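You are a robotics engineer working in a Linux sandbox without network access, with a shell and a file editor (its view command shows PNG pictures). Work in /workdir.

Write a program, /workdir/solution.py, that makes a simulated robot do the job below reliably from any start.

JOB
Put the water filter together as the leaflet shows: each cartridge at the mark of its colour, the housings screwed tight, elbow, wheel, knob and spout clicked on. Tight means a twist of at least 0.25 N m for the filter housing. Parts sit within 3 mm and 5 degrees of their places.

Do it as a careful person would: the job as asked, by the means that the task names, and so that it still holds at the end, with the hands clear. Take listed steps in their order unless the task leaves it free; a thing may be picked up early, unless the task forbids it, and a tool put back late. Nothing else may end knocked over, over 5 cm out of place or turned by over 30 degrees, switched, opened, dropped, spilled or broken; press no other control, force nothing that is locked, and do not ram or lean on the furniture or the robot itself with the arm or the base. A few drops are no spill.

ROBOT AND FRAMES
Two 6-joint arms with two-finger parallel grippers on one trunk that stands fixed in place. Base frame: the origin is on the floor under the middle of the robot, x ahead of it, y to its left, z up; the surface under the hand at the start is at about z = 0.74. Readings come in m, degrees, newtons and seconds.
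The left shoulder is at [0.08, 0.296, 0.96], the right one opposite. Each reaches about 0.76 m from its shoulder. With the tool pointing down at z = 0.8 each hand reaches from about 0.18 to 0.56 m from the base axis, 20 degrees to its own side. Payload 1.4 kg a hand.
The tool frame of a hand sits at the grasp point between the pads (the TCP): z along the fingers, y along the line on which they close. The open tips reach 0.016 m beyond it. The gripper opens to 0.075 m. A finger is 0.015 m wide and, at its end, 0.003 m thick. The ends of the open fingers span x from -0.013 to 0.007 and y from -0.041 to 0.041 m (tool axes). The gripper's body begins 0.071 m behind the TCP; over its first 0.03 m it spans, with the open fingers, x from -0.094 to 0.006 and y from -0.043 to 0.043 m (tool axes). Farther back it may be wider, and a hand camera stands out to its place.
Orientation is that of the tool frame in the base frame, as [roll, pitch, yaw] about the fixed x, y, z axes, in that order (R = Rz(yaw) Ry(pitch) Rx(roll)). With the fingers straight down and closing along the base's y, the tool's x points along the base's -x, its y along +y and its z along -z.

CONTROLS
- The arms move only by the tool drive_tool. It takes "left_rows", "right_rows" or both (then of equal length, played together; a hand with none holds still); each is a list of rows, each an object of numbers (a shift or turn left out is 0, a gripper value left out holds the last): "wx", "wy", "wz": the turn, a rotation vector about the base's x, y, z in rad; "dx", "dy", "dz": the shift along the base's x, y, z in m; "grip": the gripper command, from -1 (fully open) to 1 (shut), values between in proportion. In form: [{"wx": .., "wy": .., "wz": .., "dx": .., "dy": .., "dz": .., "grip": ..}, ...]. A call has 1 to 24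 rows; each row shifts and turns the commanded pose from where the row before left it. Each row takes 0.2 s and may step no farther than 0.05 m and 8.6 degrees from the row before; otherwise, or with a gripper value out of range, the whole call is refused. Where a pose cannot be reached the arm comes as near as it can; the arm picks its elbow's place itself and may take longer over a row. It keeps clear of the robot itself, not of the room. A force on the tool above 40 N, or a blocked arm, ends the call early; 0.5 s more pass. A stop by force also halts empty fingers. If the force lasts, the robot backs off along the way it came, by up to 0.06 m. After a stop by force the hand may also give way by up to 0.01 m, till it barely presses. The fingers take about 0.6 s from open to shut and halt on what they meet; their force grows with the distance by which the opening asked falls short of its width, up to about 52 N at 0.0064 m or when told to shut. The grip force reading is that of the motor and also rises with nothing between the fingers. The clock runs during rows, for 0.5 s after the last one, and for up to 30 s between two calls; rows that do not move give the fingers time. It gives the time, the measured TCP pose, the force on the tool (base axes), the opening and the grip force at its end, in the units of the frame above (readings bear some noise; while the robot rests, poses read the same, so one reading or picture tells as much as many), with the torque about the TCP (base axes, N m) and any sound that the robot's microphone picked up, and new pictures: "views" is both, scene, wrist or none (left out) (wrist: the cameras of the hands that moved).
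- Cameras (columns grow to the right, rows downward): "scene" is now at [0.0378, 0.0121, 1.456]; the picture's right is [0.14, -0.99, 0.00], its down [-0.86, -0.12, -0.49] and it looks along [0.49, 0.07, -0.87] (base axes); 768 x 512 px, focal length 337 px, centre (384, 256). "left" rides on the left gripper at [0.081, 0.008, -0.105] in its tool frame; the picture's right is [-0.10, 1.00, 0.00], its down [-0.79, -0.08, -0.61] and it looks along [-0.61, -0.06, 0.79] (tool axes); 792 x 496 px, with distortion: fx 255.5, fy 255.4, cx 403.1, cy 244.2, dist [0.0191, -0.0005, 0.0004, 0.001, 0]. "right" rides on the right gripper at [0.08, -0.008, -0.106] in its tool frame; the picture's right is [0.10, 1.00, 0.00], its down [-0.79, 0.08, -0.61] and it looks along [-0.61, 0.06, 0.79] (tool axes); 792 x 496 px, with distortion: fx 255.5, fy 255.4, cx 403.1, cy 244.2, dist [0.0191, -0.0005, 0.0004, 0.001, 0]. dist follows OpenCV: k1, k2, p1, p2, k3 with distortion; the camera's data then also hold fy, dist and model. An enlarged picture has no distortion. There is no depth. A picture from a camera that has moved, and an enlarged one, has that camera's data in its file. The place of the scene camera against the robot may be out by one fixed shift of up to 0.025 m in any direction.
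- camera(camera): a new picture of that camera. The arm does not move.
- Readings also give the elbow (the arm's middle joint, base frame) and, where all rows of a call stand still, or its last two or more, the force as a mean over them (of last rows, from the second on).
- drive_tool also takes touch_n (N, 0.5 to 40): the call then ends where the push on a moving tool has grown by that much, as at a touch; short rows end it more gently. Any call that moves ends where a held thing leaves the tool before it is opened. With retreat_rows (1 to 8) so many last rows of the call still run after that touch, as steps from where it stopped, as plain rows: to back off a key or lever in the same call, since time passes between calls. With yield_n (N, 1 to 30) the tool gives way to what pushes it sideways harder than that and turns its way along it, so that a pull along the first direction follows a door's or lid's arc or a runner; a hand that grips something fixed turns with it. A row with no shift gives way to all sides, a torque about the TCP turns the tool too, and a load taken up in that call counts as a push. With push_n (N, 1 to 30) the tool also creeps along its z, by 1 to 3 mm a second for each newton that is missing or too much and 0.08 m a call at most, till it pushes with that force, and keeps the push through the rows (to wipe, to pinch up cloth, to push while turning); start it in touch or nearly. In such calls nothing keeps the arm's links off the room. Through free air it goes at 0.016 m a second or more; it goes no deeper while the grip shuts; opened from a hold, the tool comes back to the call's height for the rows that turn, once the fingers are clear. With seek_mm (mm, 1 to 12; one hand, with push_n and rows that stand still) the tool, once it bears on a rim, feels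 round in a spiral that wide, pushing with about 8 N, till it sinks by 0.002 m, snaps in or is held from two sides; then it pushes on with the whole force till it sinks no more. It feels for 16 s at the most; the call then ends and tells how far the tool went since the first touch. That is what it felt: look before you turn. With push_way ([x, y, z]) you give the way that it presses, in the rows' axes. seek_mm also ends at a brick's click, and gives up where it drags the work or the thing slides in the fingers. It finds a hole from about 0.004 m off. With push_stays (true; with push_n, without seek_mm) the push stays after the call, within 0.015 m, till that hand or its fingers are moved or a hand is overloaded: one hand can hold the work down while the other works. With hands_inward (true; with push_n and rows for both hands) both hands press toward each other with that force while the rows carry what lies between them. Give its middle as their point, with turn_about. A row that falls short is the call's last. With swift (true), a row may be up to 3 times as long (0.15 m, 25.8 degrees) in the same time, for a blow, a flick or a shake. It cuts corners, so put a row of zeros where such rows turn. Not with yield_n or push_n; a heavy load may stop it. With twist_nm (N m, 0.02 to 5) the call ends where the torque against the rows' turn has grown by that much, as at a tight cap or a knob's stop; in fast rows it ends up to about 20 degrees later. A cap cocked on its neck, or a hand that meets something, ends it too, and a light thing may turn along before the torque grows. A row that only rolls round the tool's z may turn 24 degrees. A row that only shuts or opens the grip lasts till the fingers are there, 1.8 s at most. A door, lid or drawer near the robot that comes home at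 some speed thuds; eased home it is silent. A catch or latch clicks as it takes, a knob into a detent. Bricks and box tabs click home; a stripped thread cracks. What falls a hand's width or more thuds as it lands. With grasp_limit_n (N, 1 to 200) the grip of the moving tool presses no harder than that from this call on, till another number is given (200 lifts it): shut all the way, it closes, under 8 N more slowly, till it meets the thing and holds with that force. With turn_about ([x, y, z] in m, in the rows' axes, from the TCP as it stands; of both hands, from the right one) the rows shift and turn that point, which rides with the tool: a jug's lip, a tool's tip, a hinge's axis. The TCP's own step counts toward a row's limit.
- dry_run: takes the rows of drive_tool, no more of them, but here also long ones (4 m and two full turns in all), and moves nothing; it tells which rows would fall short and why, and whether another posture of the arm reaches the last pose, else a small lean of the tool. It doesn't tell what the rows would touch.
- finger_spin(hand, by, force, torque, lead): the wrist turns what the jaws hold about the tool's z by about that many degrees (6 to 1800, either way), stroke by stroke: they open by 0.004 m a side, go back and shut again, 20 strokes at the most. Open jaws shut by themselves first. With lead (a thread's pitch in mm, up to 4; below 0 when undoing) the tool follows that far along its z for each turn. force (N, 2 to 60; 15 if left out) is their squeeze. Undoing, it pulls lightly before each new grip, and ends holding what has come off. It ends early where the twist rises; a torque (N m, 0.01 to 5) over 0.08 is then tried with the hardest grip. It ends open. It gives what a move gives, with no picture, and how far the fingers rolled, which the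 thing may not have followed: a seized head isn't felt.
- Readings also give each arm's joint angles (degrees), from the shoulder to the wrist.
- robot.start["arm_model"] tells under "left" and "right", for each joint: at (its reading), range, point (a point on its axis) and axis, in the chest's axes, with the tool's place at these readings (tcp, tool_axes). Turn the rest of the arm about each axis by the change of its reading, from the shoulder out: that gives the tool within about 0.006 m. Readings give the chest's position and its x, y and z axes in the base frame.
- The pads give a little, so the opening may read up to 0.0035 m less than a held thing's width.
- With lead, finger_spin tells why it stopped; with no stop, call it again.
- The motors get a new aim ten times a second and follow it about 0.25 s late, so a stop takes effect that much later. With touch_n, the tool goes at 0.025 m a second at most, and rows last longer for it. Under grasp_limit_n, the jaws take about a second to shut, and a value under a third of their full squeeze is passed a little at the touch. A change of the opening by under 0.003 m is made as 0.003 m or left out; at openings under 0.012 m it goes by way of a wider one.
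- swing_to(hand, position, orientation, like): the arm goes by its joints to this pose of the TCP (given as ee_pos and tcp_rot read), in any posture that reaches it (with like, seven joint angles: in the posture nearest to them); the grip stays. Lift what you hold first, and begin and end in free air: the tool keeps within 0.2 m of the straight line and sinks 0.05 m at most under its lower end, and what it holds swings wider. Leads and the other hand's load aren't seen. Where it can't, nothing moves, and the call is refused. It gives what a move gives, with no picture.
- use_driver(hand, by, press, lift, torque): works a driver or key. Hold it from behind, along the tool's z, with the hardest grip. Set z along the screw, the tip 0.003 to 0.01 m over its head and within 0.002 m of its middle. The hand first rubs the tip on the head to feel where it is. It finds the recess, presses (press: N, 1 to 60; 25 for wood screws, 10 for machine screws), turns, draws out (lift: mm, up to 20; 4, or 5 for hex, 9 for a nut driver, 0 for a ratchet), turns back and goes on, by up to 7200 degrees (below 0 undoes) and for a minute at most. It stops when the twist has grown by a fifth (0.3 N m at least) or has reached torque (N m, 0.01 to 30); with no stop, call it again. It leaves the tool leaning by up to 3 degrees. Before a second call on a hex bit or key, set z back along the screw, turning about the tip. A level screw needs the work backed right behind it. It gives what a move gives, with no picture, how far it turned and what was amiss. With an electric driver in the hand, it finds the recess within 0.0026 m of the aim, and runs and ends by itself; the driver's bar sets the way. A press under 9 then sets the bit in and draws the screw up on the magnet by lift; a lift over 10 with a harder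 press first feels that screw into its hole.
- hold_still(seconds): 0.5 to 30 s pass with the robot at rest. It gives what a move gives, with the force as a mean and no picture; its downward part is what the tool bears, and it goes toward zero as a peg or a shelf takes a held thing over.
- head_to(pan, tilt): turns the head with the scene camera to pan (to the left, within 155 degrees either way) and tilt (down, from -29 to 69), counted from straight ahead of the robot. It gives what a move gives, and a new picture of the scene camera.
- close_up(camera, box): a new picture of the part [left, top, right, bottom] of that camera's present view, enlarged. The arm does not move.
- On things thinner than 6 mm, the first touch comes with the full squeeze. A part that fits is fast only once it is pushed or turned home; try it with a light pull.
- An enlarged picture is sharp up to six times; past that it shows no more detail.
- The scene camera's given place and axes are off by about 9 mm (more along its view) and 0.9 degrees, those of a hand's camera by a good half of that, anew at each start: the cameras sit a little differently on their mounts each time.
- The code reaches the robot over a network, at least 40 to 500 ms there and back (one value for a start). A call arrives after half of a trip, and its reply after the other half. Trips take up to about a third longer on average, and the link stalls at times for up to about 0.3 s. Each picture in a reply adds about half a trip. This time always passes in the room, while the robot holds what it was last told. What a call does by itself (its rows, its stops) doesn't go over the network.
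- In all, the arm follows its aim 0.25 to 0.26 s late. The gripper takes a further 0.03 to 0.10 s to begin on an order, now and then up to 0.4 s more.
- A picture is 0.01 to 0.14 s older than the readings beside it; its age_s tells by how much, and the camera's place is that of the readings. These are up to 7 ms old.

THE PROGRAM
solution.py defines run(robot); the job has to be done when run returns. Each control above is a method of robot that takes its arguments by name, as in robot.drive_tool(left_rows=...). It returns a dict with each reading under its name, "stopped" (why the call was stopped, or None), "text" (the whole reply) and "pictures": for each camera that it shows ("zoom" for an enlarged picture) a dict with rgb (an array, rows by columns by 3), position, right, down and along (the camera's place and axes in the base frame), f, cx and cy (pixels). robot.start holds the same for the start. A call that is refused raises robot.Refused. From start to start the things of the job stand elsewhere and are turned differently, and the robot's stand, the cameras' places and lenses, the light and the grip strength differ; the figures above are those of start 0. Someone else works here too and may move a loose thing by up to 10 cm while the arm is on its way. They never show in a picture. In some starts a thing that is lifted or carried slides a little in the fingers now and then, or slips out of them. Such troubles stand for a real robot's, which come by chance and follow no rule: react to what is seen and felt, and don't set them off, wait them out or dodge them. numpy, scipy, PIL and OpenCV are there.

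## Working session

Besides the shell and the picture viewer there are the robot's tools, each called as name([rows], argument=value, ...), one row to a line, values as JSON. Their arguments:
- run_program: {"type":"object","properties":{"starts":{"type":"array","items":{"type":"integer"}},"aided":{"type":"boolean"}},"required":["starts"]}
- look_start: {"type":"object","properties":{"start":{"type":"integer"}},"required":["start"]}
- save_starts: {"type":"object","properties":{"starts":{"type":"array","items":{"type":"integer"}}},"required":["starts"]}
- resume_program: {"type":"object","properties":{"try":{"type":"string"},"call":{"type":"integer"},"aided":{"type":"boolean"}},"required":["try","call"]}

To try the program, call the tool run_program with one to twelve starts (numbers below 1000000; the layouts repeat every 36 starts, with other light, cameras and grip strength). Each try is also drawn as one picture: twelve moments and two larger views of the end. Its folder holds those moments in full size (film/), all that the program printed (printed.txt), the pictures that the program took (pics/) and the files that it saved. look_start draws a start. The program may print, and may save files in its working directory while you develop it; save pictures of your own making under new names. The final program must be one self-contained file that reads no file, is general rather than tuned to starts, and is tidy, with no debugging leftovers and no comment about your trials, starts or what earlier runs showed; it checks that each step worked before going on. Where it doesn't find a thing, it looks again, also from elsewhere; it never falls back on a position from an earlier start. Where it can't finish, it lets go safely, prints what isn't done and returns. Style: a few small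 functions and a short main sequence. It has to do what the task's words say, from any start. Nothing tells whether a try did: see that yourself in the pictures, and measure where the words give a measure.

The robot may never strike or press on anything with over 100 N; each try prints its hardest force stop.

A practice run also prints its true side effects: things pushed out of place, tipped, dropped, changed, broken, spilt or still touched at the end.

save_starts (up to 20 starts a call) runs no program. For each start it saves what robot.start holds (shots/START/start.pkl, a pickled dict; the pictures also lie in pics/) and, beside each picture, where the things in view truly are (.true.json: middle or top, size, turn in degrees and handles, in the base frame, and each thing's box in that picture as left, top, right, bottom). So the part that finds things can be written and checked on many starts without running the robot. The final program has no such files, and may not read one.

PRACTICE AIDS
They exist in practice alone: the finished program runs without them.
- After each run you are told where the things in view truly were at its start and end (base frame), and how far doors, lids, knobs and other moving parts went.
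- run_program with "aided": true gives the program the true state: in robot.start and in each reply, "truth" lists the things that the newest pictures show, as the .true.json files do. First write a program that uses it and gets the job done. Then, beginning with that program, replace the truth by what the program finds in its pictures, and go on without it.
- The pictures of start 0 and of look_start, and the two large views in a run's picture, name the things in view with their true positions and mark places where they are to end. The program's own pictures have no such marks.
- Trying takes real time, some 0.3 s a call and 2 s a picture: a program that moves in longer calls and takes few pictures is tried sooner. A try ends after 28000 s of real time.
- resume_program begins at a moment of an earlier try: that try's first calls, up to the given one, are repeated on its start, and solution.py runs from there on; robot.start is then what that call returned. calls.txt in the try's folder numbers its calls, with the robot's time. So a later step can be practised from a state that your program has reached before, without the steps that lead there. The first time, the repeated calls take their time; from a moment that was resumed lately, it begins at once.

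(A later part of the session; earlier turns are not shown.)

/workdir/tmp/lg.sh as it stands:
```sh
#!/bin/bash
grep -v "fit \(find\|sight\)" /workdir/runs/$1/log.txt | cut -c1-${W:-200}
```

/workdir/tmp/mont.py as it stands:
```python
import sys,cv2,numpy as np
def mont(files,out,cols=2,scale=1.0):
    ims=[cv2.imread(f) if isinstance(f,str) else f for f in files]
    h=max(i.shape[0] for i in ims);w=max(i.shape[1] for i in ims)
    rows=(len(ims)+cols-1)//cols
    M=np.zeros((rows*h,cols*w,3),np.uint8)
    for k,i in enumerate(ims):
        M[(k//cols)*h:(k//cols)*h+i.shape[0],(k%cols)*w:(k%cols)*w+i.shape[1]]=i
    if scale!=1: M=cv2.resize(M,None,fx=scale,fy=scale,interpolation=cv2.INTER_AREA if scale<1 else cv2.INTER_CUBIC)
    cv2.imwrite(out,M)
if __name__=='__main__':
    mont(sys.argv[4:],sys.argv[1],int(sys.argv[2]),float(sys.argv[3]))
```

run_program(starts=[8,0])

```text
start 8: the program ran to its end; ended at 204 s after 125 calls; force stops 0; side effects: none; picture: runs/025_start8/film.png
truly, at the start (base frame, m): filter base middle [0.454, 0.112, 0.769], turned -91.0 degrees; sealing ring middle [0.288, 0.146, 0.756], turned -87.0 degrees; sediment cartridge middle [0.528, 0.389, 0.785], turned 20.0 degrees; sealing ring middle [0.293, 0.056, 0.756], turned -87.0 degrees; carbon cartridge middle [0.51, 0.452, 0.785], turned -101.0 degrees; sealing ring middle [0.299, -0.034, 0.756], turned -87.0 degrees; mineral cartridge middle [0.337, 0.492, 0.785], turned -54.0 degrees; filter housing middle [0.33, -0.175, 0.768], turned -80.0 degrees; filter housing middle [0.343, -0.363, 0.768], turned -125.0 degrees; filter housing middle [0.503, -0.213, 0.768], turned 103.0 degrees; inlet elbow middle [0.4, 0.496, 0.749], turned -6.0 degrees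; month wheel middle [0.304, 0.308, 0.746], turned -1.0 degrees; flow knob middle [0.26, -0.175, 0.751], turned 91.0 degrees; swan neck spout middle [0.626, -0.181, 0.829], turned -33.0 degrees; seal rest middle [0.293, 0.056, 0.747], turned -87.0 degrees; spout block middle [0.649, -0.146, 0.757], turned -123.0 degrees
truly, at the end (base frame, m): filter base middle [0.454, 0.112, 0.769], turned -91.0 degrees; sealing ring middle [0.287, 0.145, 0.756], turned -86.0 degrees; sediment cartridge middle [0.528, 0.389, 0.785], turned 20.0 degrees; sealing ring middle [0.454, 0.127, 0.785], turned -42.0 degrees; carbon cartridge middle [0.51, 0.452, 0.785], turned -101.0 degrees; sealing ring middle [0.452, 0.041, 0.777], turned -47.0 degrees; mineral cartridge middle [0.337, 0.492, 0.785], turned -54.0 degrees; filter housing middle [0.33, -0.175, 0.768], turned -80.0 degrees; filter housing middle [0.343, -0.363, 0.768], turned -125.0 degrees; filter housing middle [0.503, -0.213, 0.768], turned 103.0 degrees; inlet elbow middle [0.4, 0.496, 0.749], turned -6.0 degrees; month wheel middle [0.304, 0.308, 0.746], turned -1.0 degrees; flow knob middle [0.26, -0.175, 0.751], turned 91.0 degrees; swan neck spout middle [0.626, -0.181, 0.829], turned -33.0 degrees
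setback at 119 the ring is not where it was
^^^^^^^^^^^^^^^^^^
  File "solution.py", line 878, in jaws
    self.drive(self.aim[None], False, opening)
    ~~~~~~~~~~^^^^^^^^^^^^^^^^^^^^^^^^^^^^^^^^
  File "solution.py", line 834, in drive
    reply = self.cell.robot.drive_tool(**{self.name + "_rows": rows}, **options)
  File "solution.py", line 1752, in call
    r = getattr(s._r, name)(**k)
           ~~~~~~~~~~~~^^
Refused: -1.0053333333333336 is not a number from -1 to 1

start 0: the program ran to its end; ended at 1569 s after 900 calls; force stops 0; side effects: wf housing2 is still touched; picture: runs/025_start0/film.png
truly, at the start (base frame, m): filter base middle [0.539, 0.164, 0.769], turned -102.0 degrees; sealing ring middle [0.361, 0.284, 0.756], turned -88.0 degrees; sediment cartridge middle [0.681, 0.314, 0.785], turned 174.0 degrees; sealing ring middle [0.363, 0.194, 0.756], turned -88.0 degrees; carbon cartridge middle [0.542, 0.433, 0.785], turned 151.0 degrees; sealing ring middle [0.366, 0.104, 0.756], turned -88.0 degrees; mineral cartridge middle [0.384, 0.499, 0.785], turned 166.0 degrees; filter housing middle [0.453, -0.138, 0.768], turned -99.0 degrees; filter housing middle [0.311, -0.211, 0.768], turned -63.0 degrees; filter housing middle [0.504, -0.37, 0.768], turned -15.0 degrees; inlet elbow middle [0.411, 0.426, 0.749], turned 93.0 degrees; month wheel middle [0.277, 0.304, 0.746], turned 21.0 degrees; flow knob middle [0.357, -0.064, 0.751], turned -175.0 degrees; swan neck spout middle [0.587, -0.159, 0.829], turned 11.0 degrees; seal rest middle [0.363, 0.194, 0.747], turned -88.0 degrees; spout block middle [0.579, -0.118, 0.757], turned -79.0 degrees
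truly, at the end (base frame, m): filter base middle [0.537, 0.161, 0.769], turned -102.0 degrees; sealing ring middle [0.558, 0.259, 0.777], turned -84.0 degrees; sediment cartridge middle [0.557, 0.259, 0.82], turned 177.0 degrees; sealing ring middle [0.541, 0.175, 0.777], turned -99.0 degrees; carbon cartridge middle [0.54, 0.176, 0.82], turned 125.0 degrees; sealing ring middle [0.523, 0.093, 0.777], turned -113.0 degrees; mineral cartridge middle [0.523, 0.092, 0.82], turned 108.0 degrees; filter housing middle [0.558, 0.259, 0.839], turned 172.0 degrees; filter housing middle [0.54, 0.176, 0.839], turned -158.0 degrees; filter housing middle [0.518, 0.09, 0.856], turned -162.0 degrees; inlet elbow middle [0.411, 0.426, 0.749], turned 93.0 degrees; month wheel middle [0.277, 0.304, 0.746], turned 21.0 degrees; flow knob middle [0.357, -0.064, 0.751], turned -175.0 degrees; swan neck spout middle [0.587, -0.159, 0.829], turned 11.0 degrees; seal rest middle [0.364, 0.195, 0.747], turned -88.0 degrees; spout block middle [0.579, -0.118, 0.757], turned -79.0 degrees
setback at 400 the housing is not where it was
setback at 596 the housing does not go on
setback at 713 the fingers missed the housing
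setback at 848 the base is not where it was
setback at 872 the base is not where it was
setback at 898 the base is not where it was
step 8 failed
^^^^^^^^^^
  File "solution.py", line 1697, in run
    park(arm)
    ~~~~^^^^^
  File "solution.py", line 1112, in park
    travel(arm, pose(tool_axes(1.4 * side), (0.12, 0.58 * side, 1.0)), *extra)
    ~~~~~~^^^^^^^^^^^^^^^^^^^^^^^^^^^^^^^^^^^^^^^^^^^^^^^^^^^^^^^^^^^^^^^^^^^^
  File "solution.py", line 1106, in travel
    arm.follow(route(arm, goal, obstacles(arm) + list(extra)), 0.8)
               ~~~~~^^^^^^^^^^^^^^^^^^^^^^^^^^^^^^^^^^^^^^^^^
  File "solution.py", line 1100, in route
    raise Setback(f"no free way for the {arm.name} arm")
<run_path>.Setback: no free way for the right arm
```

```bash
cd /workdir; tmp/lg.sh 025_start8 | head -60; ls runs/025_start8/f0*.jpg
```

```text
[26 12s] marks [[0.43, 0.14, -0.14], [-0.67, 0.15, -0.14], [-0.15, -0.38, -0.52]]
[66 123s] checkpoint 0 call 66
[66 123s] === STEP 0 ring
[66 123s] take ring left h-75 l10 [  0.  -27.4   2. ]
[70 134s]   fit look ring share 0.94 n 184 at [291.89 -36.43 755.93] step [-0.53  0.9   1.13] [-0.38  0.18 -0.21] sd [0.14 0.19 0.37]
[72 137s]   fit look ring share 0.93 n 180 at [292.06 -35.62 756.03] step [0.18 0.81 0.11] [-0.11  0.09 -0.02] sd [0.12 0.17 0.27]
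[74 141s] gripped ring 4.0 err [-1.1  -0.56 -0.02]
[78 145s]   fit look_in_hand ring share 0.83 n 144 at [290.98 -37.31 805.67] step [-0.12 -2.41 -0.23] [ 2.31 -3.61 -1.22] sd [0.23 0.66 0.44]
[78 145s]   fit look_in_hand ring share 0.84 n 143 at [291.13 -37.51 805.4 ] step [ 0.16 -3.03 -0.63] [ 2.21 -3.91 -0.3 ] sd [0.27 0.95 0.44]
[78 145s] bring True h-30 l11 [0.45 0.04 0.8 ]
[80 149s]   fit look_at_base base share 0.90 n 251 at [447.85 109.59 739.4 ] step [ 0.75  1.26 -0.47] [-0.1   0.09  0.15] sd [0.1  0.08 0.16]
[81 149s]   fit look_in_hand ring share 0.94 n 144 at [447.12  36.72 829.51] step [ 0.44 -0.06 -0.72] [-0.12 -0.46 -0.12] sd [0.59 0.37 0.43]
[81 149s]   fit look_in_hand ring share 0.96 n 143 at [447.22  36.7  829.39] step [ 0.61 -0.13 -0.88] [-0.06 -0.55  0.06] sd [0.83 0.54 0.46]
[83 151s]   fit look_at_base base share 0.88 n 241 at [447.53 109.92 739.36] step [-0.24  0.35 -0.03] [-0.02 -0.01  0.07] sd [0.09 0.08 0.13]
[84 151s]   fit look_in_hand ring share 0.76 n 144 at [448.11  38.08 800.59] step [ 0.18 -0.06 -0.38] [-0.07  0.27 -0.09] sd [0.57 0.37 0.38]
[84 151s]   fit look_in_hand ring share 0.75 n 143 at [448.12  38.07 800.57] step [ 0.21 -0.08 -0.41] [-0.05  0.26 -0.02] sd [0.82 0.53 0.41]
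[89 158s] lined up off [ 0.15 -0.42 -0.95] tilt [-0.03 -0.07  0.02] F [-0.5  0.4 -0.4] M [ 0.01 -0.01  0.02] w 4.0
[93 162s]   fit look_at_base base share 0.89 n 273 at [448.08 109.07 739.8 ] step [ 0.37 -0.79  0.56] [-0.1  -0.17 -0.06] sd [0.12 0.08 0.2 ]
[94 162s]   fit look ring share 0.86 n 128 at [446.57  39.   775.83] step [-0.55 -0.2   0.77] [-0.03 -0.62  0.01] sd [0.22 0.11 0.46]
[94 162s] measured off [ 0.21 -0.52  0.77] tilt [ 0.62 -0.02  0.01] F [-0.8  0.  -1.2] M [ 0.01 -0.01  0.01] w 13.2
[94 162s] checkpoint 1 call 94
[94 162s] === STEP 1 ring
[94 162s] take ring left h-75 l10 [  0.  -27.4   2. ]
[97 168s]   fit look ring share 0.95 n 184 at [286.11  53.24 756.18] step [-0.76  0.65  1.35] [-0.53  0.15 -0.26] sd [0.13 0.2  0.38]
[99 171s]   fit look ring share 0.92 n 180 at [285.87  54.12 756.  ] step [-0.24  0.88 -0.18] [-0.13  0.06 -0.02] sd [0.12 0.18 0.28]
[102 176s] gripped ring 4.4 err [-0.48 -0.36  0.02]
[106 180s]   fit look_in_hand ring share 0.84 n 143 at [284.56  52.55 807.62] step [-0.27 -1.88  0.01] [-0.81 -4.25 -0.79] sd [0.24 0.66 0.48]
[106 180s]   fit look_in_hand ring share 0.82 n 144 at [284.73  52.36 807.36] step [-0.   -2.43 -0.43] [-0.92 -4.68 -0.01] sd [0.28 0.95 0.5 ]
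[106 180s] bring True h-30 l8 [0.45 0.12 0.8 ]
[108 183s]   fit look_at_base base share 0.86 n 315 at [447.34 109.88 739.48] step [-0.64  0.7  -0.29] [0.12 0.13 0.11] sd [0.09 0.09 0.16]
[109 183s]   fit look_in_hand ring share 0.86 n 142 at [449.08 122.25 826.63] step [ 0.29 -0.08 -0.64] [-0.05 -0.17 -0.11] sd [0.61 0.36 0.56]
[109 183s]   fit look_in_hand ring share 0.87 n 143 at [449.48 122.22 826.12] step [ 0.74 -0.16 -1.34] [ 0.19 -0.53  0.05] sd [0.83 0.54 0.57]
[111 186s]   fit look_at_base base share 0.85 n 290 at [447.25 109.76 739.9 ] step [-0.06 -0.19  0.44] [ 0.07  0.03 -0.03] sd [0.08 0.09 0.13]
[112 186s]   fit look_in_hand ring share 0.79 n 141 at [448.19 122.93 800.35] step [ 0.05 -0.03  0.07] [-0.57 -0.02 -0.02] sd [0.6  0.36 0.52]
[112 186s]   fit look_in_hand ring share 0.79 n 143 at [448.49 122.97 799.61] step [ 0.37 -0.03 -0.87] [ 0.25  0.4  -0.01] sd [0.81 0.54 0.43]
[114 189s] lined up off [ 0.28 -0.35 -0.57] tilt [-0.17 -0.21 -0.01] F [-1.8  1.9 -0.2] M [-0.03 -0.03  0.01] w 4.0
[118 194s]   fit look_at_base base share 0.90 n 329 at [447.93 109.43 740.19] step [ 0.56 -0.37  0.31] [ 0.07 -0.25 -0.11] sd [0.1  0.07 0.18]
[119 194s]   fit look ring share 0.18 n 184 at [449.73 123.13 784.6 ] step [ 1.73 -1.3   9.39] [0.8  0.91 0.01] sd [0.46 0.25 0.8 ]
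[119 194s] SETBACK the ring is not where it was ['persist', 'lay', 'confirm', 'measure', 'look']
[124 204s] Traceback (most recent call last):
  File "solution.py", line 1800, in run
    try: _run(Recorder(robot))
         ~~~~^^^^^^^^^^^^^^^^^
  File "solution.py", line 1692, in run
    persist(cell, plan[i][0], cell.things[j], plan[i][2])
    ~~~~~~~^^^^^^^^^^^^^^^^^^^^^^^^^^^^^^^^^^^^^^^^^^^^^^
  File "solution.py", line 1668, in persist
    recover(cell)
    ~~~~~~~^^^^^^
  File "solution.py", line 1526, in recover
    arm.jaws(max(0.013, arm.width))
    ~~~~~~~~^^^^^^^^^^^^^^^^^^^^^^^
  File "solution.py", line 878, in jaws
    self.drive(self.aim[None], False, opening)
    ~~~~~~~~~~^^^^^^^^^^^^^^^^^^^^^^^^^^^^^^^^
  File "solution.py", line 834, in drive
    reply = self.cell.robot.drive_tool(**{self.name + "_rows": rows}, **options)
  File "solution.py", line 1752, in call
    r = getattr(s._r, name)(**k)
runs/025_start8/f0070_look_ring.jpg
runs/025_start8/f0072_look_ring.jpg
runs/025_start8/f0078_look_in_hand_ring.jpg
runs/025_start8/f0080_look_at_base_base.jpg
runs/025_start8/f0081_look_in_hand_ring.jpg
runs/025_start8/f0083_look_at_base_base.jpg
runs/025_start8/f0084_look_in_hand_ring.jpg
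runs/025_start8/f0090_ringheld.jpg
runs/025_start8/f0093_look_at_base_base.jpg
runs/025_start8/f0094_look_ring.jpg
runs/025_start8/f0097_look_ring.jpg
runs/025_start8/f0099_look_ring.jpg
runs/025_start8/f0106_look_in_hand_ring.jpg
runs/025_start8/f0108_look_at_base_base.jpg
runs/025_start8/f0109_look_in_hand_ring.jpg
runs/025_start8/f0111_look_at_base_base.jpg
runs/025_start8/f0112_look_in_hand_ring.jpg
runs/025_start8/f0115_ringheld.jpg
runs/025_start8/f0118_look_at_base_base.jpg
runs/025_start8/f0119_look_ring.jpg
runs/025_start8/f0119_whole_left.jpg
runs/025_start8/f0120_whole_right.jpg
```

```bash
cd /workdir && W=170 tmp/lg.sh 025_start0 | grep -v "  fit" | head -190
```

```text
[33 13s] marks [[0.42, 0.14, -0.14], [-0.82, 0.14, -0.09], [-0.26, -0.39, -0.47]]
[72 134s] checkpoint 0 call 72
[72 134s] === STEP 0 ring
[72 134s] take ring left h0 l21 [ 0.  27.4  2. ]
[80 150s] gripped ring 3.5 err [-0.44  0.09 -0.75]
[84 155s] bring True h-27 l24 [0.52 0.09 0.8 ]
[93 167s] lined up off [ 0.16 -0.36  0.41] tilt [-0.11  0.08 -0.12] F [ 0.2 -0.9  1.5] M [-0.02  0.01  0.01] w 3.0
[98 172s] measured off [-0.95 -0.8   1.11] tilt [ 0.66 -0.39  0.01] F [-3.4  0.8  0.2] M [ 0.01 -0.03  0.02] w 13.1
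[98 172s] checkpoint 1 call 98
[98 172s] === STEP 1 ring
[98 172s] take ring left h0 l21 [ 0.  27.4  2. ]
[105 186s] gripped ring 3.7 err [-1.11 -0.29 -0.01]
[109 191s] bring True h-12 l22 [0.54 0.17 0.8 ]
[120 205s] lined up off [ 0.2  -0.11 -0.95] tilt [-0.24 -0.07  0.03] F [-1.  -0.2 -0.6] M [-0.01 -0.02 -0.01] w 3.0
[125 210s] measured off [0.04 0.15 1.26] tilt [ 0.64 -0.22 -0.  ] F [-0.2 -0.2 -0.9] M [ 0.   -0.03  0.04] w 12.9
[125 210s] checkpoint 2 call 125
[125 210s] === STEP 2 ring
[125 210s] take ring left h0 l21 [ 0.  27.4  2. ]
[133 224s] gripped ring 3.2 err [0.64 0.25 0.05]
[137 229s] bring True h3 l20 [0.56 0.26 0.8 ]
[145 240s] lined up off [-0.59  0.1   0.28] tilt [ 0.16 -0.07  0.01] F [-1.4 -0.4  0.3] M [0.03 0.01 0.02] w 3.0
[150 245s] measured off [-0.31 -0.16  1.04] tilt [ 0.55 -0.05 -0.01] F [-1.4 -0.3 -0.3] M [ 0.   -0.03  0.05] w 13.1
[150 245s] checkpoint 3 call 150
[150 245s] === STEP 3 green cartridge
[150 245s] take green cartridge left h30 l44 [ 0.  0. 68.]
[157 260s] gripped green cartridge 37.3 err [0.09 0.22 0.2 ]
[161 265s] bring True h-27 l45 [0.52 0.09 0.78]
[170 279s] lined up off [-0.52  0.15 27.47] tilt [0.13 0.01 0.05] F [-0.5  0.  -1.1] M [ 0.   -0.01  0.02] w 37.3
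[171 280s]    down 25 [-0.37  0.61 25.59] [-2.6  1.9 -0.6]
[172 281s]    down 22 [ 0.04 -0.9  23.08] [0.8 0.4 0.1]
[173 282s]    down 19 [ 0.52 -0.39 20.7 ] [ 0.2  1.1 -1. ]
[174 283s]    down 16 [ 0.42 -0.58 20.4 ] [-0.8  0.   1.3]
[175 284s]    down 13 [ 0.06 -0.46 19.  ] [-1.4  1.6  3.2]
[176 285s]    down 10 [-0.62  0.62 10.28] [-0.4  0.7  0.1]
[177 286s]    down 7 [0.37 0.97 7.59] [-0.3  0.3 -0.7]
[178 287s]    down 4 [0.34 0.97 5.01] [ 0.5 -0.1 -0.1]
[179 289s]    down 1 [-0.05 -0.05  1.91] [ 1.3 -0.5 -0.2]
[180 290s]    down -2 [ 0.32  0.75 -0.17] [-0.8  0.8 -0.2]
[181 291s]    down -5 [ 0.65  0.34 -0.39] [-2.4  0.6  2.6]
[182 292s]    down -8 [ 1.07  0.03 -0.7 ] [-2.2  1.3  4.1]
[184 295s] press 8 off [-0.92 -1.79 -2.92] tilt [-0.49  0.03  0.02] F [ 2.9 -2.   5.7] M [-0.04  0.1   0.02] w 37.3
[185 296s] press 11 off [-1.2  -2.69 -4.18] tilt [-0.68  0.1   0.22] F [-0.1  0.4  8.9] M [-0.05  0.09  0.02] w 37.3
[186 298s] press 14 off [-0.23 -2.97 -4.47] tilt [-0.95 -0.12  0.04] F [-0.4  0.1 10.7] M [ 0.06  0.16 -0.01] w 37.3
[187 300s] relaxed off [-0.39 -0.19 -0.76] tilt [-0.3  -0.02  0.01] F [-1.8  1.  -0.6] M [ 0.   -0.03  0.  ] w 37.3
[191 305s] measured off [-0.08 -1.59  0.73] tilt [-0.13  0.2   0.  ] F [ 0.5 -0.5 -0.2] M [ 0.    0.05 -0.01] w 44.2
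[191 305s] checkpoint 4 call 191
[191 305s] === STEP 4 black cartridge
[191 305s] take black cartridge left h15 l45 [ 0.  0. 68.]
[200 321s] gripped black cartridge 37.0 err [-0.38 -0.52  0.1 ]
[204 326s] bring True h-12 l45 [0.54 0.17 0.77]
[215 340s] lined up off [-0.92  0.33 27.57] tilt [0.13 0.11 0.01] F [ 0.5  0.1 -1.3] M [ 0.    0.03 -0.05] w 37.0
[216 341s]    down 25 [-0.76  0.   25.87] [0.  0.5 0. ]
[217 342s]    down 22 [-0.59 -0.93 23.68] [-0.1  0.8  0.3]
[218 344s]    down 19 [-0.25  0.14 21.12] [-3.3  0.9 -0.3]
[219 345s]    down 16 [-0.31  0.21 20.62] [-1.3  1.4  1.7]
[220 346s]    down 13 [-0.21  0.22 20.32] [-2.8  1.6  2. ]
[221 347s]    down 10 [-0.5   0.21 19.33] [-1.7 -0.7  4. ]
[222 348s]    down 7 [-0.28  0.48 18.82] [-2.4  1.3  5.6]
[224 352s] press 8 off [ 0.38 -4.14 -2.83] tilt [-0.97  0.08  0.15] F [ 1.8 -0.2  5.8] M [-0.1  -0.06  0.05] w 37.0
[225 353s] press 11 off [ 0.54 -4.22 -3.62] tilt [-0.97  0.02  0.38] F [1.9 0.9 8.9] M [-0.14  0.04 -0.05] w 37.0
[226 354s] press 14 off [ 0.43 -4.39 -4.39] tilt [-1.17  0.09  0.35] F [-1.   1.1 12.5] M [-0.18  0.12 -0.09] w 37.0
[227 357s] relaxed off [ 0.09 -1.64 -0.24] tilt [-0.27  0.14  0.21] F [-1.1  1.7 -1.2] M [-0.01  0.01 -0.09] w 37.0
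[231 361s] measured off [-0.3  -0.91  0.3 ] tilt [ 0.05  0.39 -0.01] F [-0.4  1.4 -1.5] M [ 0.02 -0.02 -0.03] w 44.2
[231 361s] checkpoint 5 call 231
[231 361s] === STEP 5 white cartridge
[231 361s] take white cartridge left h0 l45 [ 0.  0. 68.]
[239 376s] gripped white cartridge 36.6 err [-0.86 -0.03  0.33]
[243 381s] bring True h3 l45 [0.56 0.26 0.78]
[251 391s] lined up off [-0.18 -0.04 27.38] tilt [0.07 0.11 0.03] F [-0.5  0.3 -0.3] M [0.02 0.03 0.  ] w 36.6
[252 392s]    down 25 [-0.25  1.55 26.29] [-0.5 -0.5  0.7]
[253 393s]    down 22 [-0.14  0.61 23.09] [ 0.3 -0.9  0.4]
[254 394s]    down 19 [ 0.28  1.7  21.89] [-1.8  0.3  1.4]
[255 395s]    down 16 [-0.43  1.21 21.29] [-2.3 -0.2  0.8]
[256 396s]    down 13 [-0.43  1.02 20.99] [-2.4  0.9  3.7]
[257 398s]    down 10 [-1.28  1.71 19.12] [-3.7 -0.3  6.1]
[259 401s] press 8 off [-0.23 -6.32 -3.9 ] tilt [-0.88 -0.23 -0.12] F [-0.5 -0.6  6.3] M [ 0.   -0.2   0.02] w 36.6
[260 402s] press 11 off [ 0.38 -6.43 -4.68] tilt [-0.98 -0.25 -0.12] F [-1.2 -0.5  9.1] M [ 0.02 -0.12  0.01] w 36.6
[261 403s] press 14 off [-0.18 -6.56 -5.07] tilt [-1.01 -0.11  0.02] F [-1.9 -0.2 11.4] M [-0.01 -0.07  0.03] w 36.6
[262 406s] relaxed off [ 0.57 -4.42 -0.76] tilt [-0.72 -0.03  0.02] F [-0.4  0.8  1.4] M [-0.02  0.06  0.03] w 36.6
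[266 410s] measured off [-0.45 -0.39  0.24] tilt [ 0.39  0.57 -0.  ] F [ 0.2  0.1 -0.5] M [-0.01 -0.03 -0.03] w 44.4
[266 410s] checkpoint 6 call 266
[266 410s] === STEP 6 housing
[266 410s] take housing right h81 l15 [ 0.  0. 76.]
[276 442s] gripped housing 54.3 err [-0.76  0.12  0.6 ]
[280 447s] bring False h90 l15 [0.28 0.12 0.77]
[284 456s]    down 7 [ 0.34  1.27 10.22] [ 0.9 -0.1 -0.3]
[285 457s]    down 4 [-0.22  0.49  5.41] [-0.9 -0.5 -0.5]
[286 458s]    down 1 [-0.68  1.08  2.65] [-0.4 -1.5  0. ]
[287 459s]    down -2 [-0.13  1.57  0.58] [-1.  -2.2  0.7]
[288 460s]    down -5 [0.28 2.95 0.37] [-1.  -2.4  1.4]
[289 461s]    down -8 [2.13 2.56 0.24] [0.1 0.1 3.3]
[293 467s] take housing left h-90 l-15 [ 0.  0. 76.]
[303 496s] gripped housing 54.3 err [-0.52 -0.56 -0.19]
[307 501s] bring True h3 l76 [0.56 0.26 0.79]
[319 520s] lined up off [ 0.34  0.29 82.38] tilt [ 0.07 -0.25 -0.33] F [-0.3 -0.6 -0.9] M [-0.03 -0.01 -0.01] w 54.3
[324 527s] lined up off [-0.54  0.01 10.11] tilt [-0.   -0.19  0.1 ] F [ 1.8 -0.5 -2.6] M [0.02 0.08 0.  ] w 54.3
[325 528s]    down 7 [-0.17 -0.34  6.34] [ 0.2 -0.2  0.6]
[326 529s]    down 4 [0.01 0.76 3.67] [-1.  -0.4  1.7]
[327 530s]    down 1 [-0.27  1.24  1.1 ] [ 2.6 -0.5 -0.9]
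[328 531s]    down -2 [0.31 1.06 0.89] [ 0.  -1.1  1.7]
[329 532s]    down -5 [ 0.21 -0.82  0.58] [ 0.7 -0.3  2. ]
[330 534s]    down -8 [ 1.28  0.73 -0.11] [-3.9  0.7  5.6]
[333 540s] stroke left h63 l50 -119.99999999999999
[342 555s] measured off [-1.06 -0.65 11.35] tilt [-0.29 -1.11 -0.05] F [-0.3 -0.1  0.1] M [ 0.02 -0.02  0.05] w 52.2
[345 560s] gripped housing 35.9 err [-2.89  0.45 -0.67]
[346 563s]    turned -30 torque 0.00 [ 1.    1.14  1.2   0.15 -0.36  1.17] [-1.6  1.2  4.1] [-0.18 -0.1   0.01]
[347 566s]    turned -60 torque 0.05 [ 1.41  0.4   0.84 -0.2  -0.21  1.06] [-2.3 -0.1  5.4] [-0.09 -0.07  0.05]
[348 568s]    turned -90 torque 0.05 [ 0.72 -0.37  0.91 -0.43 -0.14  1.  ] [-0.4  0.1  2.6] [-0.14  0.05  0.05]
[349 571s]    turned -120 torque 0.09 [ 0.6  -0.77  0.89 -0.5   0.22  0.98] [-0.1 -0.8  2.5] [-0.16  0.22  0.09]
[355 583s] measured off [-0.11 -0.6  10.3 ] tilt [-0.48 -0.26 -0.  ] F [-4.2  2.8 -0.8] M [-0.02  0.02 -0.01] w 52.0
[357 588s] gripped housing 36.1 err [-2.57  0.86 -0.67]
[358 590s]    turned -30 torque 0.02 [ 0.47  0.99  1.11  0.39 -0.52  0.52] [0.7 0.5 4.7] [-0.08  0.03  0.02]
[359 593s]    turned -60 torque 0.02 [ 0.75 -0.53  0.77 -0.02 -0.39  0.59] [-1.5  0.   4.4] [-0.2   0.04  0.02]
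[360 596s]    turned -90 torque 0.01 [ 0.65 -0.66  0.55 -0.37 -0.4   0.93] [0.4 0.  2.7] [-0.26  0.05  0.01]
[361 599s]    turned -120 torque 0.10 [ 0.22 -1.17  0.91 -0.49  0.01  1.02] [ 1.5 -1.3  3.1] [-0.27  0.29  0.1 ]
[367 610s] measured off [-0.43 -0.37  9.11] tilt [-0.32 -0.23  0.  ] F [-5.1  3.4 -0.4] M [-0.01 -0.02 -0.03] w 52.2
[368 613s] gripped housing 35.9 err [-2.42  0.14 -1.31]
[369 616s]    turned -30 torque 0.09 [ 0.73  1.06  1.35  0.37 -0.57  1.04] [ 2.5 -1.2  4.8] [-0.01  0.16  0.08]
[370 619s]    turned -60 torque 0.08 [ 1.14  0.72  1.47 -0.09 -0.49  0.51] [ 1.2 -0.6  3.3] [-0.03  0.12  0.08]
[371 622s]    turned -90 torque 0.10 [ 1.01  0.98  1.37 -0.44 -0.37  0.85] [ 2.4 -0.3  3.5] [-0.05  0.29  0.11]
[372 625s]    turned -120 torque 0.02 [ 0.65 -1.2   0.76 -0.52  0.01  0.52] [-2.1 -0.7  2.5] [-0.19  0.06  0.01]
[378 636s] measured off [-0.07 -0.72  7.89] tilt [-0.43 -0.63 -0.  ] F [-4.6  2.  -0.4] M [-0.05 -0.05  0.  ] w 52.0
[379 640s] gripped housing 35.9 err [-3.26  0.43 -0.78]
[380 642s]    turned -30 torque 0.04 [ 1.52  1.43  1.85  0.31 -0.6   0.86] [0.6 0.4 4.6] [-0.05  0.02  0.04]
[381 645s]    turned -60 torque 0.05 [ 1.87  0.25  1.31 -0.15 -0.71  1.15] [ 0.1 -0.5  2.8] [-0.08 -0.05  0.05]
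[382 648s]    turned -90 torque -0.01 [ 1.94 -0.86  1.09 -0.53 -0.43  0.88] [-1.  -0.4  3.6] [-0.14 -0.07 -0.01]
[383 651s]    turned -120 torque 0.09 [ 0.95 -1.4   0.9  -0.66  0.07  0.57] [-2.6 -0.7  1.8] [-0.28 -0.05  0.08]
[389 662s] measured off [ 0.7  -0.53  7.  ] tilt [-0.52 -1.18  0.  ] F [-1.9  0.6 -0.3] M [-0.01  0.03 -0.02] w 52.9
[390 666s] gripped housing 36.1 err [-2.2   0.58 -2.11]
[391 669s]    turned -30 torque -0.01 [ 0.2   0.83  1.74  0.39 -0.29  0.68] [0.  0.2 3.5] [-0.11 -0.1  -0.01]
[392 671s]    turned -60 torque 0.01 [ 0.24 -0.29  1.5   0.02  0.01  0.77] [-0.8  1.3  4.1] [-0.08 -0.08  0.02]
[393 674s]    turned -90 torque 0.08 [-0.09  0.35  1.25 -0.31 -0.43  1.21] [ 2.1 -0.1  2.3] [-0.12  0.13  0.08]
[394 677s]    turned -120 torque -0.01 [-0.12 -1.15  1.39 -0.35 -0.05  0.97] [1.3 0.4 1.9] [-0.34  0.25  0.  ]
[400 689s] SETBACK the housing is not where it was ['persist', 'screw', 'measure', 'look']
[417 702s] stroke left h48 l50 -119.99999999999999
[426 724s] measured off [-2.32  1.1   5.53] tilt [-0.26 -0.57  0.03] F [-4.7  0.7  1.7] M [0.07 0.01 0.04] w 52.2
[428 728s] gripped housing 35.9 err [-3.75 -0.61  0.33]
[429 731s]    turned -30 torque 0.07 [ 3.01  0.58  1.52  0.32 -0.78  0.88] [1.1 0.  4.1] [-0.07 -0.03  0.07]
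[430 734s]    turned -60 torque 0.02 [ 2.92  0.25  0.94 -0.07 -0.66  0.03] [-0.4 -1.   2.2] [-0.02 -0.12  0.02]
[431 736s]    turned -90 torque 0.03 [ 2.6  -1.21  1.07 -0.45 -0.6   0.66] [0.4 0.4 2.8] [-0.17  0.1   0.03]
[432 739s]    turned -120 torque -0.01 [ 1.36 -1.88  1.01 -0.47 -0.29  0.76] [3.1 0.9 4. ] [-0.17  0.27  0.  ]
[438 751s] measured off [0.67 0.22 5.42] tilt [-0.39 -0.93 -0.  ] F [-2.3  0.7 -0.5] M [ 0.   -0.02 -0.02] w 52.9
[440 756s] gripped housing 35.9 err [-3.98  0.05  0.09]
[441 758s]    turned -30 torque 0.01 [ 2.47  0.99  1.94  0.5  -1.23  0.9 ] [1.7 0.6 2.8] [-0.05  0.07  0.01]
[442 761s]    turned -60 torque 0.01 [ 2.53 -0.72  1.33 -0.1  -1.08  1.07] [0.2 1.  2.7] [-0.21 -0.08  0.01]
[443 764s]    turned -90 torque 0.04 [ 2.18 -0.52  1.57 -0.67 -0.9   0.97] [ 0.5 -0.3  3.1] [-0.19  0.17  0.04]
[444 766s]    turned -120 torque -0.01 [ 0.87 -1.31  1.07 -0.83 -0.3   1.5 ] [-0.4 -1.5  3.9] [-0.08  0.49 -0.01]
[450 778s] measured off [ 0.54 -0.13  4.66] tilt [-0.4  -0.81 -0.  ] F [-2.5  1.4 -0.5] M [ 0.02 -0.03 -0.01] w 52.9
[451 781s] gripped housing 36.1 err [-2.9   0.33 -0.36]
[452 784s]    turned -30 torque 0.08 [ 1.55  0.37  1.5   0.13 -0.68  0.86] [ 2.2 -0.1  5.2] [-0.17  0.17  0.07]
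[453 787s]    turned -60 torque 0.04 [ 1.4   0.27  0.83 -0.23 -0.76  0.71] [ 0.8 -0.8  1.7] [-0.07  0.06  0.04]
[454 790s]    turned -90 torque 0.09 [ 0.99 -0.06  0.8  -0.43 -0.41  0.49] [-2.1 -0.9  1.4] [-0.42 -0.1   0.08]
[455 793s]    turned -120 torque 0.00 [ 0.57 -1.28  0.82 -0.41 -0.01  0.83] [-0.6  0.8  2.7] [-0.15  0.18  0.  ]
[461 805s] measured off [0.28 0.4  3.93] tilt [-0.11 -0.59 -0.  ] F [-2.   1.6  0.2] M [-0.03  0.01 -0.02] w 52.0
[462 808s] gripped housing 36.1 err [-2.32  0.29 -1.16]
[463 810s]    turned -30 torque 0.10 [ 0.71  0.07  1.52 -0.14 -0.75  1.28] [ 0.7 -0.8  5.2] [-0.03  0.17  0.09]
[464 813s]    turned -60 torque 0.07 [ 0.8   1.21  1.24 -0.48 -0.36  1.55] [2.3 0.  2.8] [-0.15  0.25  0.07]
[465 816s]    turned -90 torque 0.00 [ 0.32 -0.91  0.86 -0.6  -0.17  1.31] [ 0.  -0.2  2.7] [-0.27  0.17  0.  ]
[466 819s]    turned -120 torque 0.02 [ 0.09 -0.73  0.91 -0.57  0.3   1.46] [0.3 1.4 2.4] [-0.19  0.38  0.02]
[472 830s] measured off [ 0.64 -0.91  2.57] tilt [-0.89 -1.04 -0.  ] F [-1.4  1.3 -0.6] M [-0.03 -0.02 -0.03] w 52.0
[473 833s] gripped housing 35.9 err [-2.67  0.34 -0.94]
[474 836s]    turned -30 torque 0.35 [ 0.81  1.78  1.5   0.1  -0.92  2.7 ] [-1.9 -1.1  4.4] [0.09 0.05 0.35]
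[475 838s]    turned -38 torque 0.93 [ 0.74  2.44  1.49 -0.39 -0.92  4.95] [-0.7 -2.2  4.3] [0.09 0.03 0.92]
[480 844s] measured off [ 0.58 -0.92  2.25] tilt [-0.93 -1.13 -0.  ] F [-1.2  0.5 -0.5] M [-0.01 -0.04 -0.01] w 52.0
[482 849s] checkpoint 7 call 482
[482 849s] === STEP 7 housing
[482 849s] take housing right h-63 l-31 [ 0.  0. 76.]
[490 869s] gripped housing 54.1 err [0.48 0.09 0.04]
[494 874s] bring True h48 l60 [0.54 0.17 0.79]
[506 894s] lined up off [-0.05 -0.43 85.33] tilt [-0.07  0.03 -0.13] F [-1.1 -1.9 -1.1] M [0.02 0.   0.  ] w 54.1
[514 904s] lined up off [0.53 0.15 7.08] tilt [-0.16  0.01 -0.08] F [ 0.7  0.4 -0.9] M [ 0.   -0.01  0.02] w 54.1
[515 905s]    down 7 [-0.9  -0.29  5.29] [-3.  -3.9  0. ]
[516 906s]    down 4 [-0.81  0.1   4.99] [ 1.5  0.6 -0.2]
[517 907s]    down 1 [-1.1   0.78  3.68] [-1.8 -2.3  0.9]
[518 908s]    down -2 [-0.9   0.68  3.38] [-1.  -1.7  0.4]
[519 909s]    down -5 [-0.8   0.58  3.28] [-1.2 -1.8  1.7]
[520 910s]    down -8 [-1.3   0.58  3.09] [-2.  -1.   3.2]
[529 920s] lined up off [-0.74 -0.58 11.41] tilt [0.25 0.11 0.29] F [ 1.1  0.7 -1.5] M [0.04 0.01 0.01] w 54.1
[530 922s]    down 7 [-0.03  0.12 10.13] [-1.4 -2.1 -0.4]
[531 923s]    down 4 [ 1.44 -0.28 10.23] [ 3.4  4.  -0.8]
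[532 924s]    down 1 [1.14 1.01 9.81] [-0.3 -0.5 -0.7]
[533 925s]    down -2 [0.35 1.08 5.94] [-0.9  1.1 -0.9]
[534 926s]    down -5 [0.65 1.15 2.85] [-0.3 -0.4 -1.5]
[535 927s]    down -8 [0.65 1.15 2.65] [-2.  -2.2  2.1]
[544 938s] lined up off [-1.8   0.61 14.19] tilt [ 0.22  0.54 -0.01] F [-0.9 -1.2 -2.2] M [ 0.07 -0.06  0.02] w 54.1
[545 939s]    down 7 [ 1.41  0.7  11.82] [-5.3 -4.8  0.2]
[546 940s]    down 4 [ 1.12  0.6  11.13] [ 1.6  0.4 -0.8]
[547 942s]    down 1 [ 0.63 -0.03  6.87] [-3.3 -2.4  0.4]
[548 943s]    down -2 [0.92 0.36 6.07] [0.1 0.8 0.5]
[549 944s]    down -5 [-0.67  0.84  3.79] [-3.2 -2.9  2. ]
```

```bash
cd /workdir && W=170 tmp/lg.sh 025_start0 | grep -v "  fit\|turned\|down" | tail -n +68 | head -70; tmp/lg.sh 025_start0 | grep "fit.*housing" | cut -c1-60 | awk '{printf "%s %s %s; ", $1,$4,$7}'; ls -la --time-style=full-iso runs/025_start0/ck*
```

```text
[345 560s] gripped housing 35.9 err [-2.89  0.45 -0.67]
[355 583s] measured off [-0.11 -0.6  10.3 ] tilt [-0.48 -0.26 -0.  ] F [-4.2  2.8 -0.8] M [-0.02  0.02 -0.01] w 52.0
[357 588s] gripped housing 36.1 err [-2.57  0.86 -0.67]
[367 610s] measured off [-0.43 -0.37  9.11] tilt [-0.32 -0.23  0.  ] F [-5.1  3.4 -0.4] M [-0.01 -0.02 -0.03] w 52.2
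[368 613s] gripped housing 35.9 err [-2.42  0.14 -1.31]
[378 636s] measured off [-0.07 -0.72  7.89] tilt [-0.43 -0.63 -0.  ] F [-4.6  2.  -0.4] M [-0.05 -0.05  0.  ] w 52.0
[379 640s] gripped housing 35.9 err [-3.26  0.43 -0.78]
[389 662s] measured off [ 0.7  -0.53  7.  ] tilt [-0.52 -1.18  0.  ] F [-1.9  0.6 -0.3] M [-0.01  0.03 -0.02] w 52.9
[390 666s] gripped housing 36.1 err [-2.2   0.58 -2.11]
[400 689s] SETBACK the housing is not where it was ['persist', 'screw', 'measure', 'look']
[417 702s] stroke left h48 l50 -119.99999999999999
[426 724s] measured off [-2.32  1.1   5.53] tilt [-0.26 -0.57  0.03] F [-4.7  0.7  1.7] M [0.07 0.01 0.04] w 52.2
[428 728s] gripped housing 35.9 err [-3.75 -0.61  0.33]
[438 751s] measured off [0.67 0.22 5.42] tilt [-0.39 -0.93 -0.  ] F [-2.3  0.7 -0.5] M [ 0.   -0.02 -0.02] w 52.9
[440 756s] gripped housing 35.9 err [-3.98  0.05  0.09]
[450 778s] measured off [ 0.54 -0.13  4.66] tilt [-0.4  -0.81 -0.  ] F [-2.5  1.4 -0.5] M [ 0.02 -0.03 -0.01] w 52.9
[451 781s] gripped housing 36.1 err [-2.9   0.33 -0.36]
[461 805s] measured off [0.28 0.4  3.93] tilt [-0.11 -0.59 -0.  ] F [-2.   1.6  0.2] M [-0.03  0.01 -0.02] w 52.0
[462 808s] gripped housing 36.1 err [-2.32  0.29 -1.16]
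[472 830s] measured off [ 0.64 -0.91  2.57] tilt [-0.89 -1.04 -0.  ] F [-1.4  1.3 -0.6] M [-0.03 -0.02 -0.03] w 52.0
[473 833s] gripped housing 35.9 err [-2.67  0.34 -0.94]
[480 844s] measured off [ 0.58 -0.92  2.25] tilt [-0.93 -1.13 -0.  ] F [-1.2  0.5 -0.5] M [-0.01 -0.04 -0.01] w 52.0
[482 849s] checkpoint 7 call 482
[482 849s] === STEP 7 housing
[482 849s] take housing right h-63 l-31 [ 0.  0. 76.]
[490 869s] gripped housing 54.1 err [0.48 0.09 0.04]
[494 874s] bring True h48 l60 [0.54 0.17 0.79]
[506 894s] lined up off [-0.05 -0.43 85.33] tilt [-0.07  0.03 -0.13] F [-1.1 -1.9 -1.1] M [0.02 0.   0.  ] w 54.1
[514 904s] lined up off [0.53 0.15 7.08] tilt [-0.16  0.01 -0.08] F [ 0.7  0.4 -0.9] M [ 0.   -0.01  0.02] w 54.1
[529 920s] lined up off [-0.74 -0.58 11.41] tilt [0.25 0.11 0.29] F [ 1.1  0.7 -1.5] M [0.04 0.01 0.01] w 54.1
[544 938s] lined up off [-1.8   0.61 14.19] tilt [ 0.22  0.54 -0.01] F [-0.9 -1.2 -2.2] M [ 0.07 -0.06  0.02] w 54.1
[559 955s] lined up off [0.45 0.78 8.13] tilt [-0.02 -0.28  0.06] F [-1.9 -1.6 -0.2] M [ 0.03  0.01 -0.02] w 54.1
[574 972s] lined up off [-0.99 -1.96  9.8 ] tilt [-0.28  0.11 -0.05] F [-6.1 -6.  -0.5] M [ 0.03 -0.09 -0.01] w 54.1
[589 988s] lined up off [-0.65 -0.04 10.68] tilt [-0.14  0.13  0.06] F [-1.  -1.8 -1. ] M [0.05 0.   0.03] w 54.3
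[596 997s] SETBACK the housing does not go on ['persist', 'screw', 'stand', 'insert']
[612 1015s] bring True h48 l63 [0.54 0.17 0.79]
[624 1042s] lined up off [ 0.3   0.34 82.18] tilt [-0.06 -0.09  0.03] F [-1.1  0.6 -1.4] M [0.03 0.01 0.02] w 54.3
[632 1053s] lined up off [-0.9   0.28  9.89] tilt [-0.01  0.14  0.14] F [-0.7 -1.1 -0.6] M [-0.01 -0.01 -0.02] w 54.3
[642 1064s] lined up off [ 0.35 -0.04  9.99] tilt [ 0.07 -0.34 -0.08] F [ 4.   5.9 -1.8] M [-0.07  0.06 -0.01] w 54.3
[651 1076s] stroke left h48 l50 -119.99999999999999
[662 1102s] measured off [-0.51 -0.67 10.75] tilt [-1.02 -1.28  0.03] F [ 0.  -0.3  0.9] M [-0.05 -0.01 -0.01] w 52.0
[665 1107s] gripped housing 35.9 err [-4.17  0.   -0.51]
[675 1129s] measured off [ 1.98 -1.44 10.66] tilt [-1.22 -1.66 -0.  ] F [0.2 0.8 0.1] M [ 0.01 -0.01 -0.05] w 52.9
[677 1134s] gripped housing 35.9 err [-3.19 -0.1  -0.25]
[687 1156s] measured off [ 1.79 -1.37  9.66] tilt [-1.17 -1.7  -0.  ] F [-0.6  1.5 -0.4] M [-0.05 -0.01 -0.01] w 52.9
[688 1160s] gripped housing 35.9 err [-3.88 -0.03  0.29]
[698 1182s] measured off [ 1.82 -1.41  8.76] tilt [-1.19 -1.67 -0.  ] F [-1.3  0.3 -0.4] M [ 0.    0.06 -0.02] w 52.2
[699 1186s] gripped housing 36.1 err [-2.96 -0.06 -0.23]
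[709 1208s] measured off [ 1.83 -1.38  8.89] tilt [-1.06 -1.61 -0.  ] F [ 1.7  1.3 -1.2] M [ 0.26  0.24 -0.01] w 51.5
[712 1213s] gripped housing 51.49999999999999 err [-2.44  0.14  3.8 ]
[713 1214s] SETBACK the fingers missed the housing ['persist', 'screw', 'shut']
[729 1227s] stroke left h48 l50 -119.99999999999999
[739 1249s] measured off [-0.02 -0.98  7.92] tilt [-1.09 -1.39  0.04] F [-2.8  2.1 -0.5] M [ 0.   -0.04 -0.02] w 51.5
[741 1254s] gripped housing 35.9 err [-4.64  0.43  0.57]
[751 1276s] measured off [ 2.07 -1.64  7.43] tilt [-1.18 -1.9   0.  ] F [-3.6  2.8  0.3] M [ 0.03  0.02 -0.03] w 52.7
[752 1280s] gripped housing 35.9 err [-4.16  0.78  0.02]
[762 1302s] measured off [ 2.01 -1.57  6.66] tilt [-1.19 -1.83 -0.  ] F [ 2.8 -1.2  0.9] M [0.04 0.05 0.04] w 52.9
[763 1306s] gripped housing 35.9 err [-3.26  0.95  0.5 ]
[773 1328s] measured off [ 1.74 -1.42  5.76] tilt [-1.06 -1.65 -0.  ] F [-3.2  3.3 -1.3] M [-0.02 -0.01 -0.01] w 52.2
[774 1332s] gripped housing 36.1 err [-2.56  0.46 -1.59]
[784 1354s] measured off [ 1.99 -1.51  4.69] tilt [-1.09 -1.86  0.  ] F [-1.2  0.4 -0.5] M [ 0.01  0.01 -0.03] w 52.2
[787 1359s] gripped housing 36.1 err [-3.68  0.22 -0.3 ]
[797 1382s] measured off [ 1.91 -1.49  3.61] tilt [-1.14 -1.89  0.  ] F [-1.1  2.4  0.5] M [-0.01  0.02  0.01] w 52.0
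[798 1385s] gripped housing 36.1 err [-2.95  0.68 -1.86]
[808 1408s] measured off [ 2.13 -1.58  2.48] tilt [-1.13 -2.09  0.  ] F [-1.2  1.1 -0.2] M [ 0.   -0.02 -0.01] w 52.2
[809 1411s] gripped housing 36.1 err [-3.71  0.34 -0.06]
[816 1424s] measured off [ 1.82 -1.61  2.45] tilt [-1.11 -1.79 -0.  ] F [-4.   2.6  0.2] M [-0.01  0.01  0.  ] w 52.4
[818 1430s] checkpoint 8 call 818
[818 1430s] === STEP 8 housing
[818 1430s] take housing right h-15 l-1 [ 0.  0. 76.]
[271 look 0.75; [273 look 0.79; [280 look_in_hand 0.63; [280 look_in_hand 0.60; [282 look_in_hand 0.65; [282 look_in_hand 0.61; [293 look 0.87; [299 look 0.92; [301 look 0.85; [307 look_in_hand 0.77; [307 look_in_hand 0.76; [311 look_in_hand 0.63; [311 look_in_hand 0.63; [314 look_in_hand 0.64; [314 look_in_hand 0.69; [322 look_in_hand 0.71; [322 look_in_hand 0.70; [336 look 0.70; [338 look 0.61; [342 look 0.52; [355 look 0.57; [367 look 0.58; [378 look 0.56; [389 look 0.51; [400 look 0.45; [412 recover 0.76; [413 recover 0.84; [420 look 0.53; [422 look 0.56; [426 look 0.60; [438 look 0.55; [450 look 0.53; [461 look 0.56; [472 look 0.61; [480 look 0.55; [486 look 0.84; [488 look 0.84; [494 look_in_hand 0.89; [494 look_in_hand 0.89; [498 look_in_hand 0.65; [498 look_in_hand 0.65; [501 look_in_hand 0.66; [501 look_in_hand 0.66; [509 look_in_hand 0.66; [509 look_in_hand 0.65; [524 look_in_hand 0.68; [524 look_in_hand 0.67; [539 look_in_hand 0.62; [539 look_in_hand 0.66; [554 look_in_hand 0.64; [554 look_in_hand 0.70; [569 look_in_hand 0.61; [569 look_in_hand 0.66; [584 look_in_hand 0.68; [584 look_in_hand 0.65; [608 recover 0.83; [616 look_in_hand 0.66; [616 look_in_hand 0.65; [619 look_in_hand 0.71; [619 look_in_hand 0.69; [627 look_in_hand 0.69; [627 look_in_hand 0.69; [641 look_in_hand 0.68; [641 look_in_hand 0.64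; [657 look 0.66; [659 look 0.71; [662 look 0.57; [675 look 0.63; [687 look 0.63; [698 look 0.57; [709 look 0.74; [725 recover 0.83; [733 look 0.68; [735 look 0.77; [739 look 0.55; [751 look 0.66; [762 look 0.61; [773 look 0.59; [784 look 0.62; [797 look 0.66; [808 look 0.64; [816 look 0.61; [823 look 0.83; [825 look 0.72; [834 look_in_hand 0.61; [834 look_in_hand 0.55; [838 look_in_hand 0.62; [838 look_in_hand 0.51; [841 look_in_hand 0.66; [841 look_in_hand 0.53; [866 look_in_hand 0.64; [866 look_in_hand 0.65; [869 look_in_hand 0.63; [869 look_in_hand 0.64; [890 look_in_hand 0.62; [890 look_in_hand 0.62; [893 look_in_hand 0.61; [893 look_in_hand 0.46; -rw-r--r-- 1 agent agent 16720 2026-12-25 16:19:20.406390398 +0000 runs/025_start0/ck00.pkl
-rw-r--r-- 1 agent agent 16726 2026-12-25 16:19:53.998391625 +0000 runs/025_start0/ck01.pkl
-rw-r--r-- 1 agent agent 16727 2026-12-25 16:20:29.654498257 +0000 runs/025_start0/ck02.pkl
-rw-r--r-- 1 agent agent 16728 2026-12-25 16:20:58.319250129 +0000 runs/025_start0/ck03.pkl
-rw-r--r-- 1 agent agent 16729 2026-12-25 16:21:44.562260532 +0000 runs/025_start0/ck04.pkl
-rw-r--r-- 1 agent agent 16730 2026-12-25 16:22:31.857740663 +0000 runs/025_start0/ck05.pkl
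-rw-r--r-- 1 agent agent 16732 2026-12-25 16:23:18.391417980 +0000 runs/025_start0/ck06.pkl
-rw-r--r-- 1 agent agent 16733 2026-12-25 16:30:24.591231606 +0000 runs/025_start0/ck07.pkl
-rw-r--r-- 1 agent agent 16734 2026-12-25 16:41:17.431654014 +0000 runs/025_start0/ck08.pkl
```

```bash
cd /workdir && python tmp/mont.py tmp/m.jpg 3 0.6 runs/025_start8/f0090_ringheld.jpg runs/025_start8/f0115_ringheld.jpg runs/025_start8/f0119_look_ring.jpg runs/025_start8/f0112_look_in_hand_ring.jpg runs/025_start8/f0094_look_ring.jpg runs/025_start8/f0119_whole_left.jpg; ls runs/025_start0/*.jpg | tail -50 | xargs -n1 basename | tr '\n' ' '
```

```text
f0772_look_at_base_base.jpg f0773_look_housing.jpg f0783_look_at_base_base.jpg f0784_look_housing.jpg f0796_look_at_base_base.jpg f0797_look_housing.jpg f0807_look_at_base_base.jpg f0808_look_housing.jpg f0815_look_at_base_base.jpg f0816_look_housing.jpg f0823_look_housing.jpg f0825_look_housing.jpg f0834_look_in_hand_housing.jpg f0837_look_at_base_base.jpg f0838_look_in_hand_housing.jpg f0840_look_at_base_base.jpg f0841_look_in_hand_housing.jpg f0848_look_at_base_base.jpg f0848_whole_left.jpg f0849_whole_right.jpg f0855_recover_base.jpg f0856_recover_leaflet.jpg f0857_recover_seal_rest.jpg f0858_recover_spout_block.jpg f0859_recover_wheel.jpg f0860_recover_knob.jpg f0861_recover_spout.jpg f0862_recover_elbow.jpg f0865_look_at_base_base.jpg f0866_look_in_hand_housing.jpg f0868_look_at_base_base.jpg f0869_look_in_hand_housing.jpg f0872_look_at_base_base.jpg f0872_whole_left.jpg f0873_whole_right.jpg f0879_recover_base.jpg f0880_recover_leaflet.jpg f0881_recover_seal_rest.jpg f0882_recover_spout_block.jpg f0883_recover_wheel.jpg f0884_recover_knob.jpg f0885_recover_spout.jpg f0886_recover_elbow.jpg f0889_look_at_base_base.jpg f0890_look_in_hand_housing.jpg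 f0892_look_at_base_base.jpg f0893_look_in_hand_housing.jpg f0898_look_at_base_base.jpg f0898_whole_left.jpg f0899_whole_right.jpg 
```

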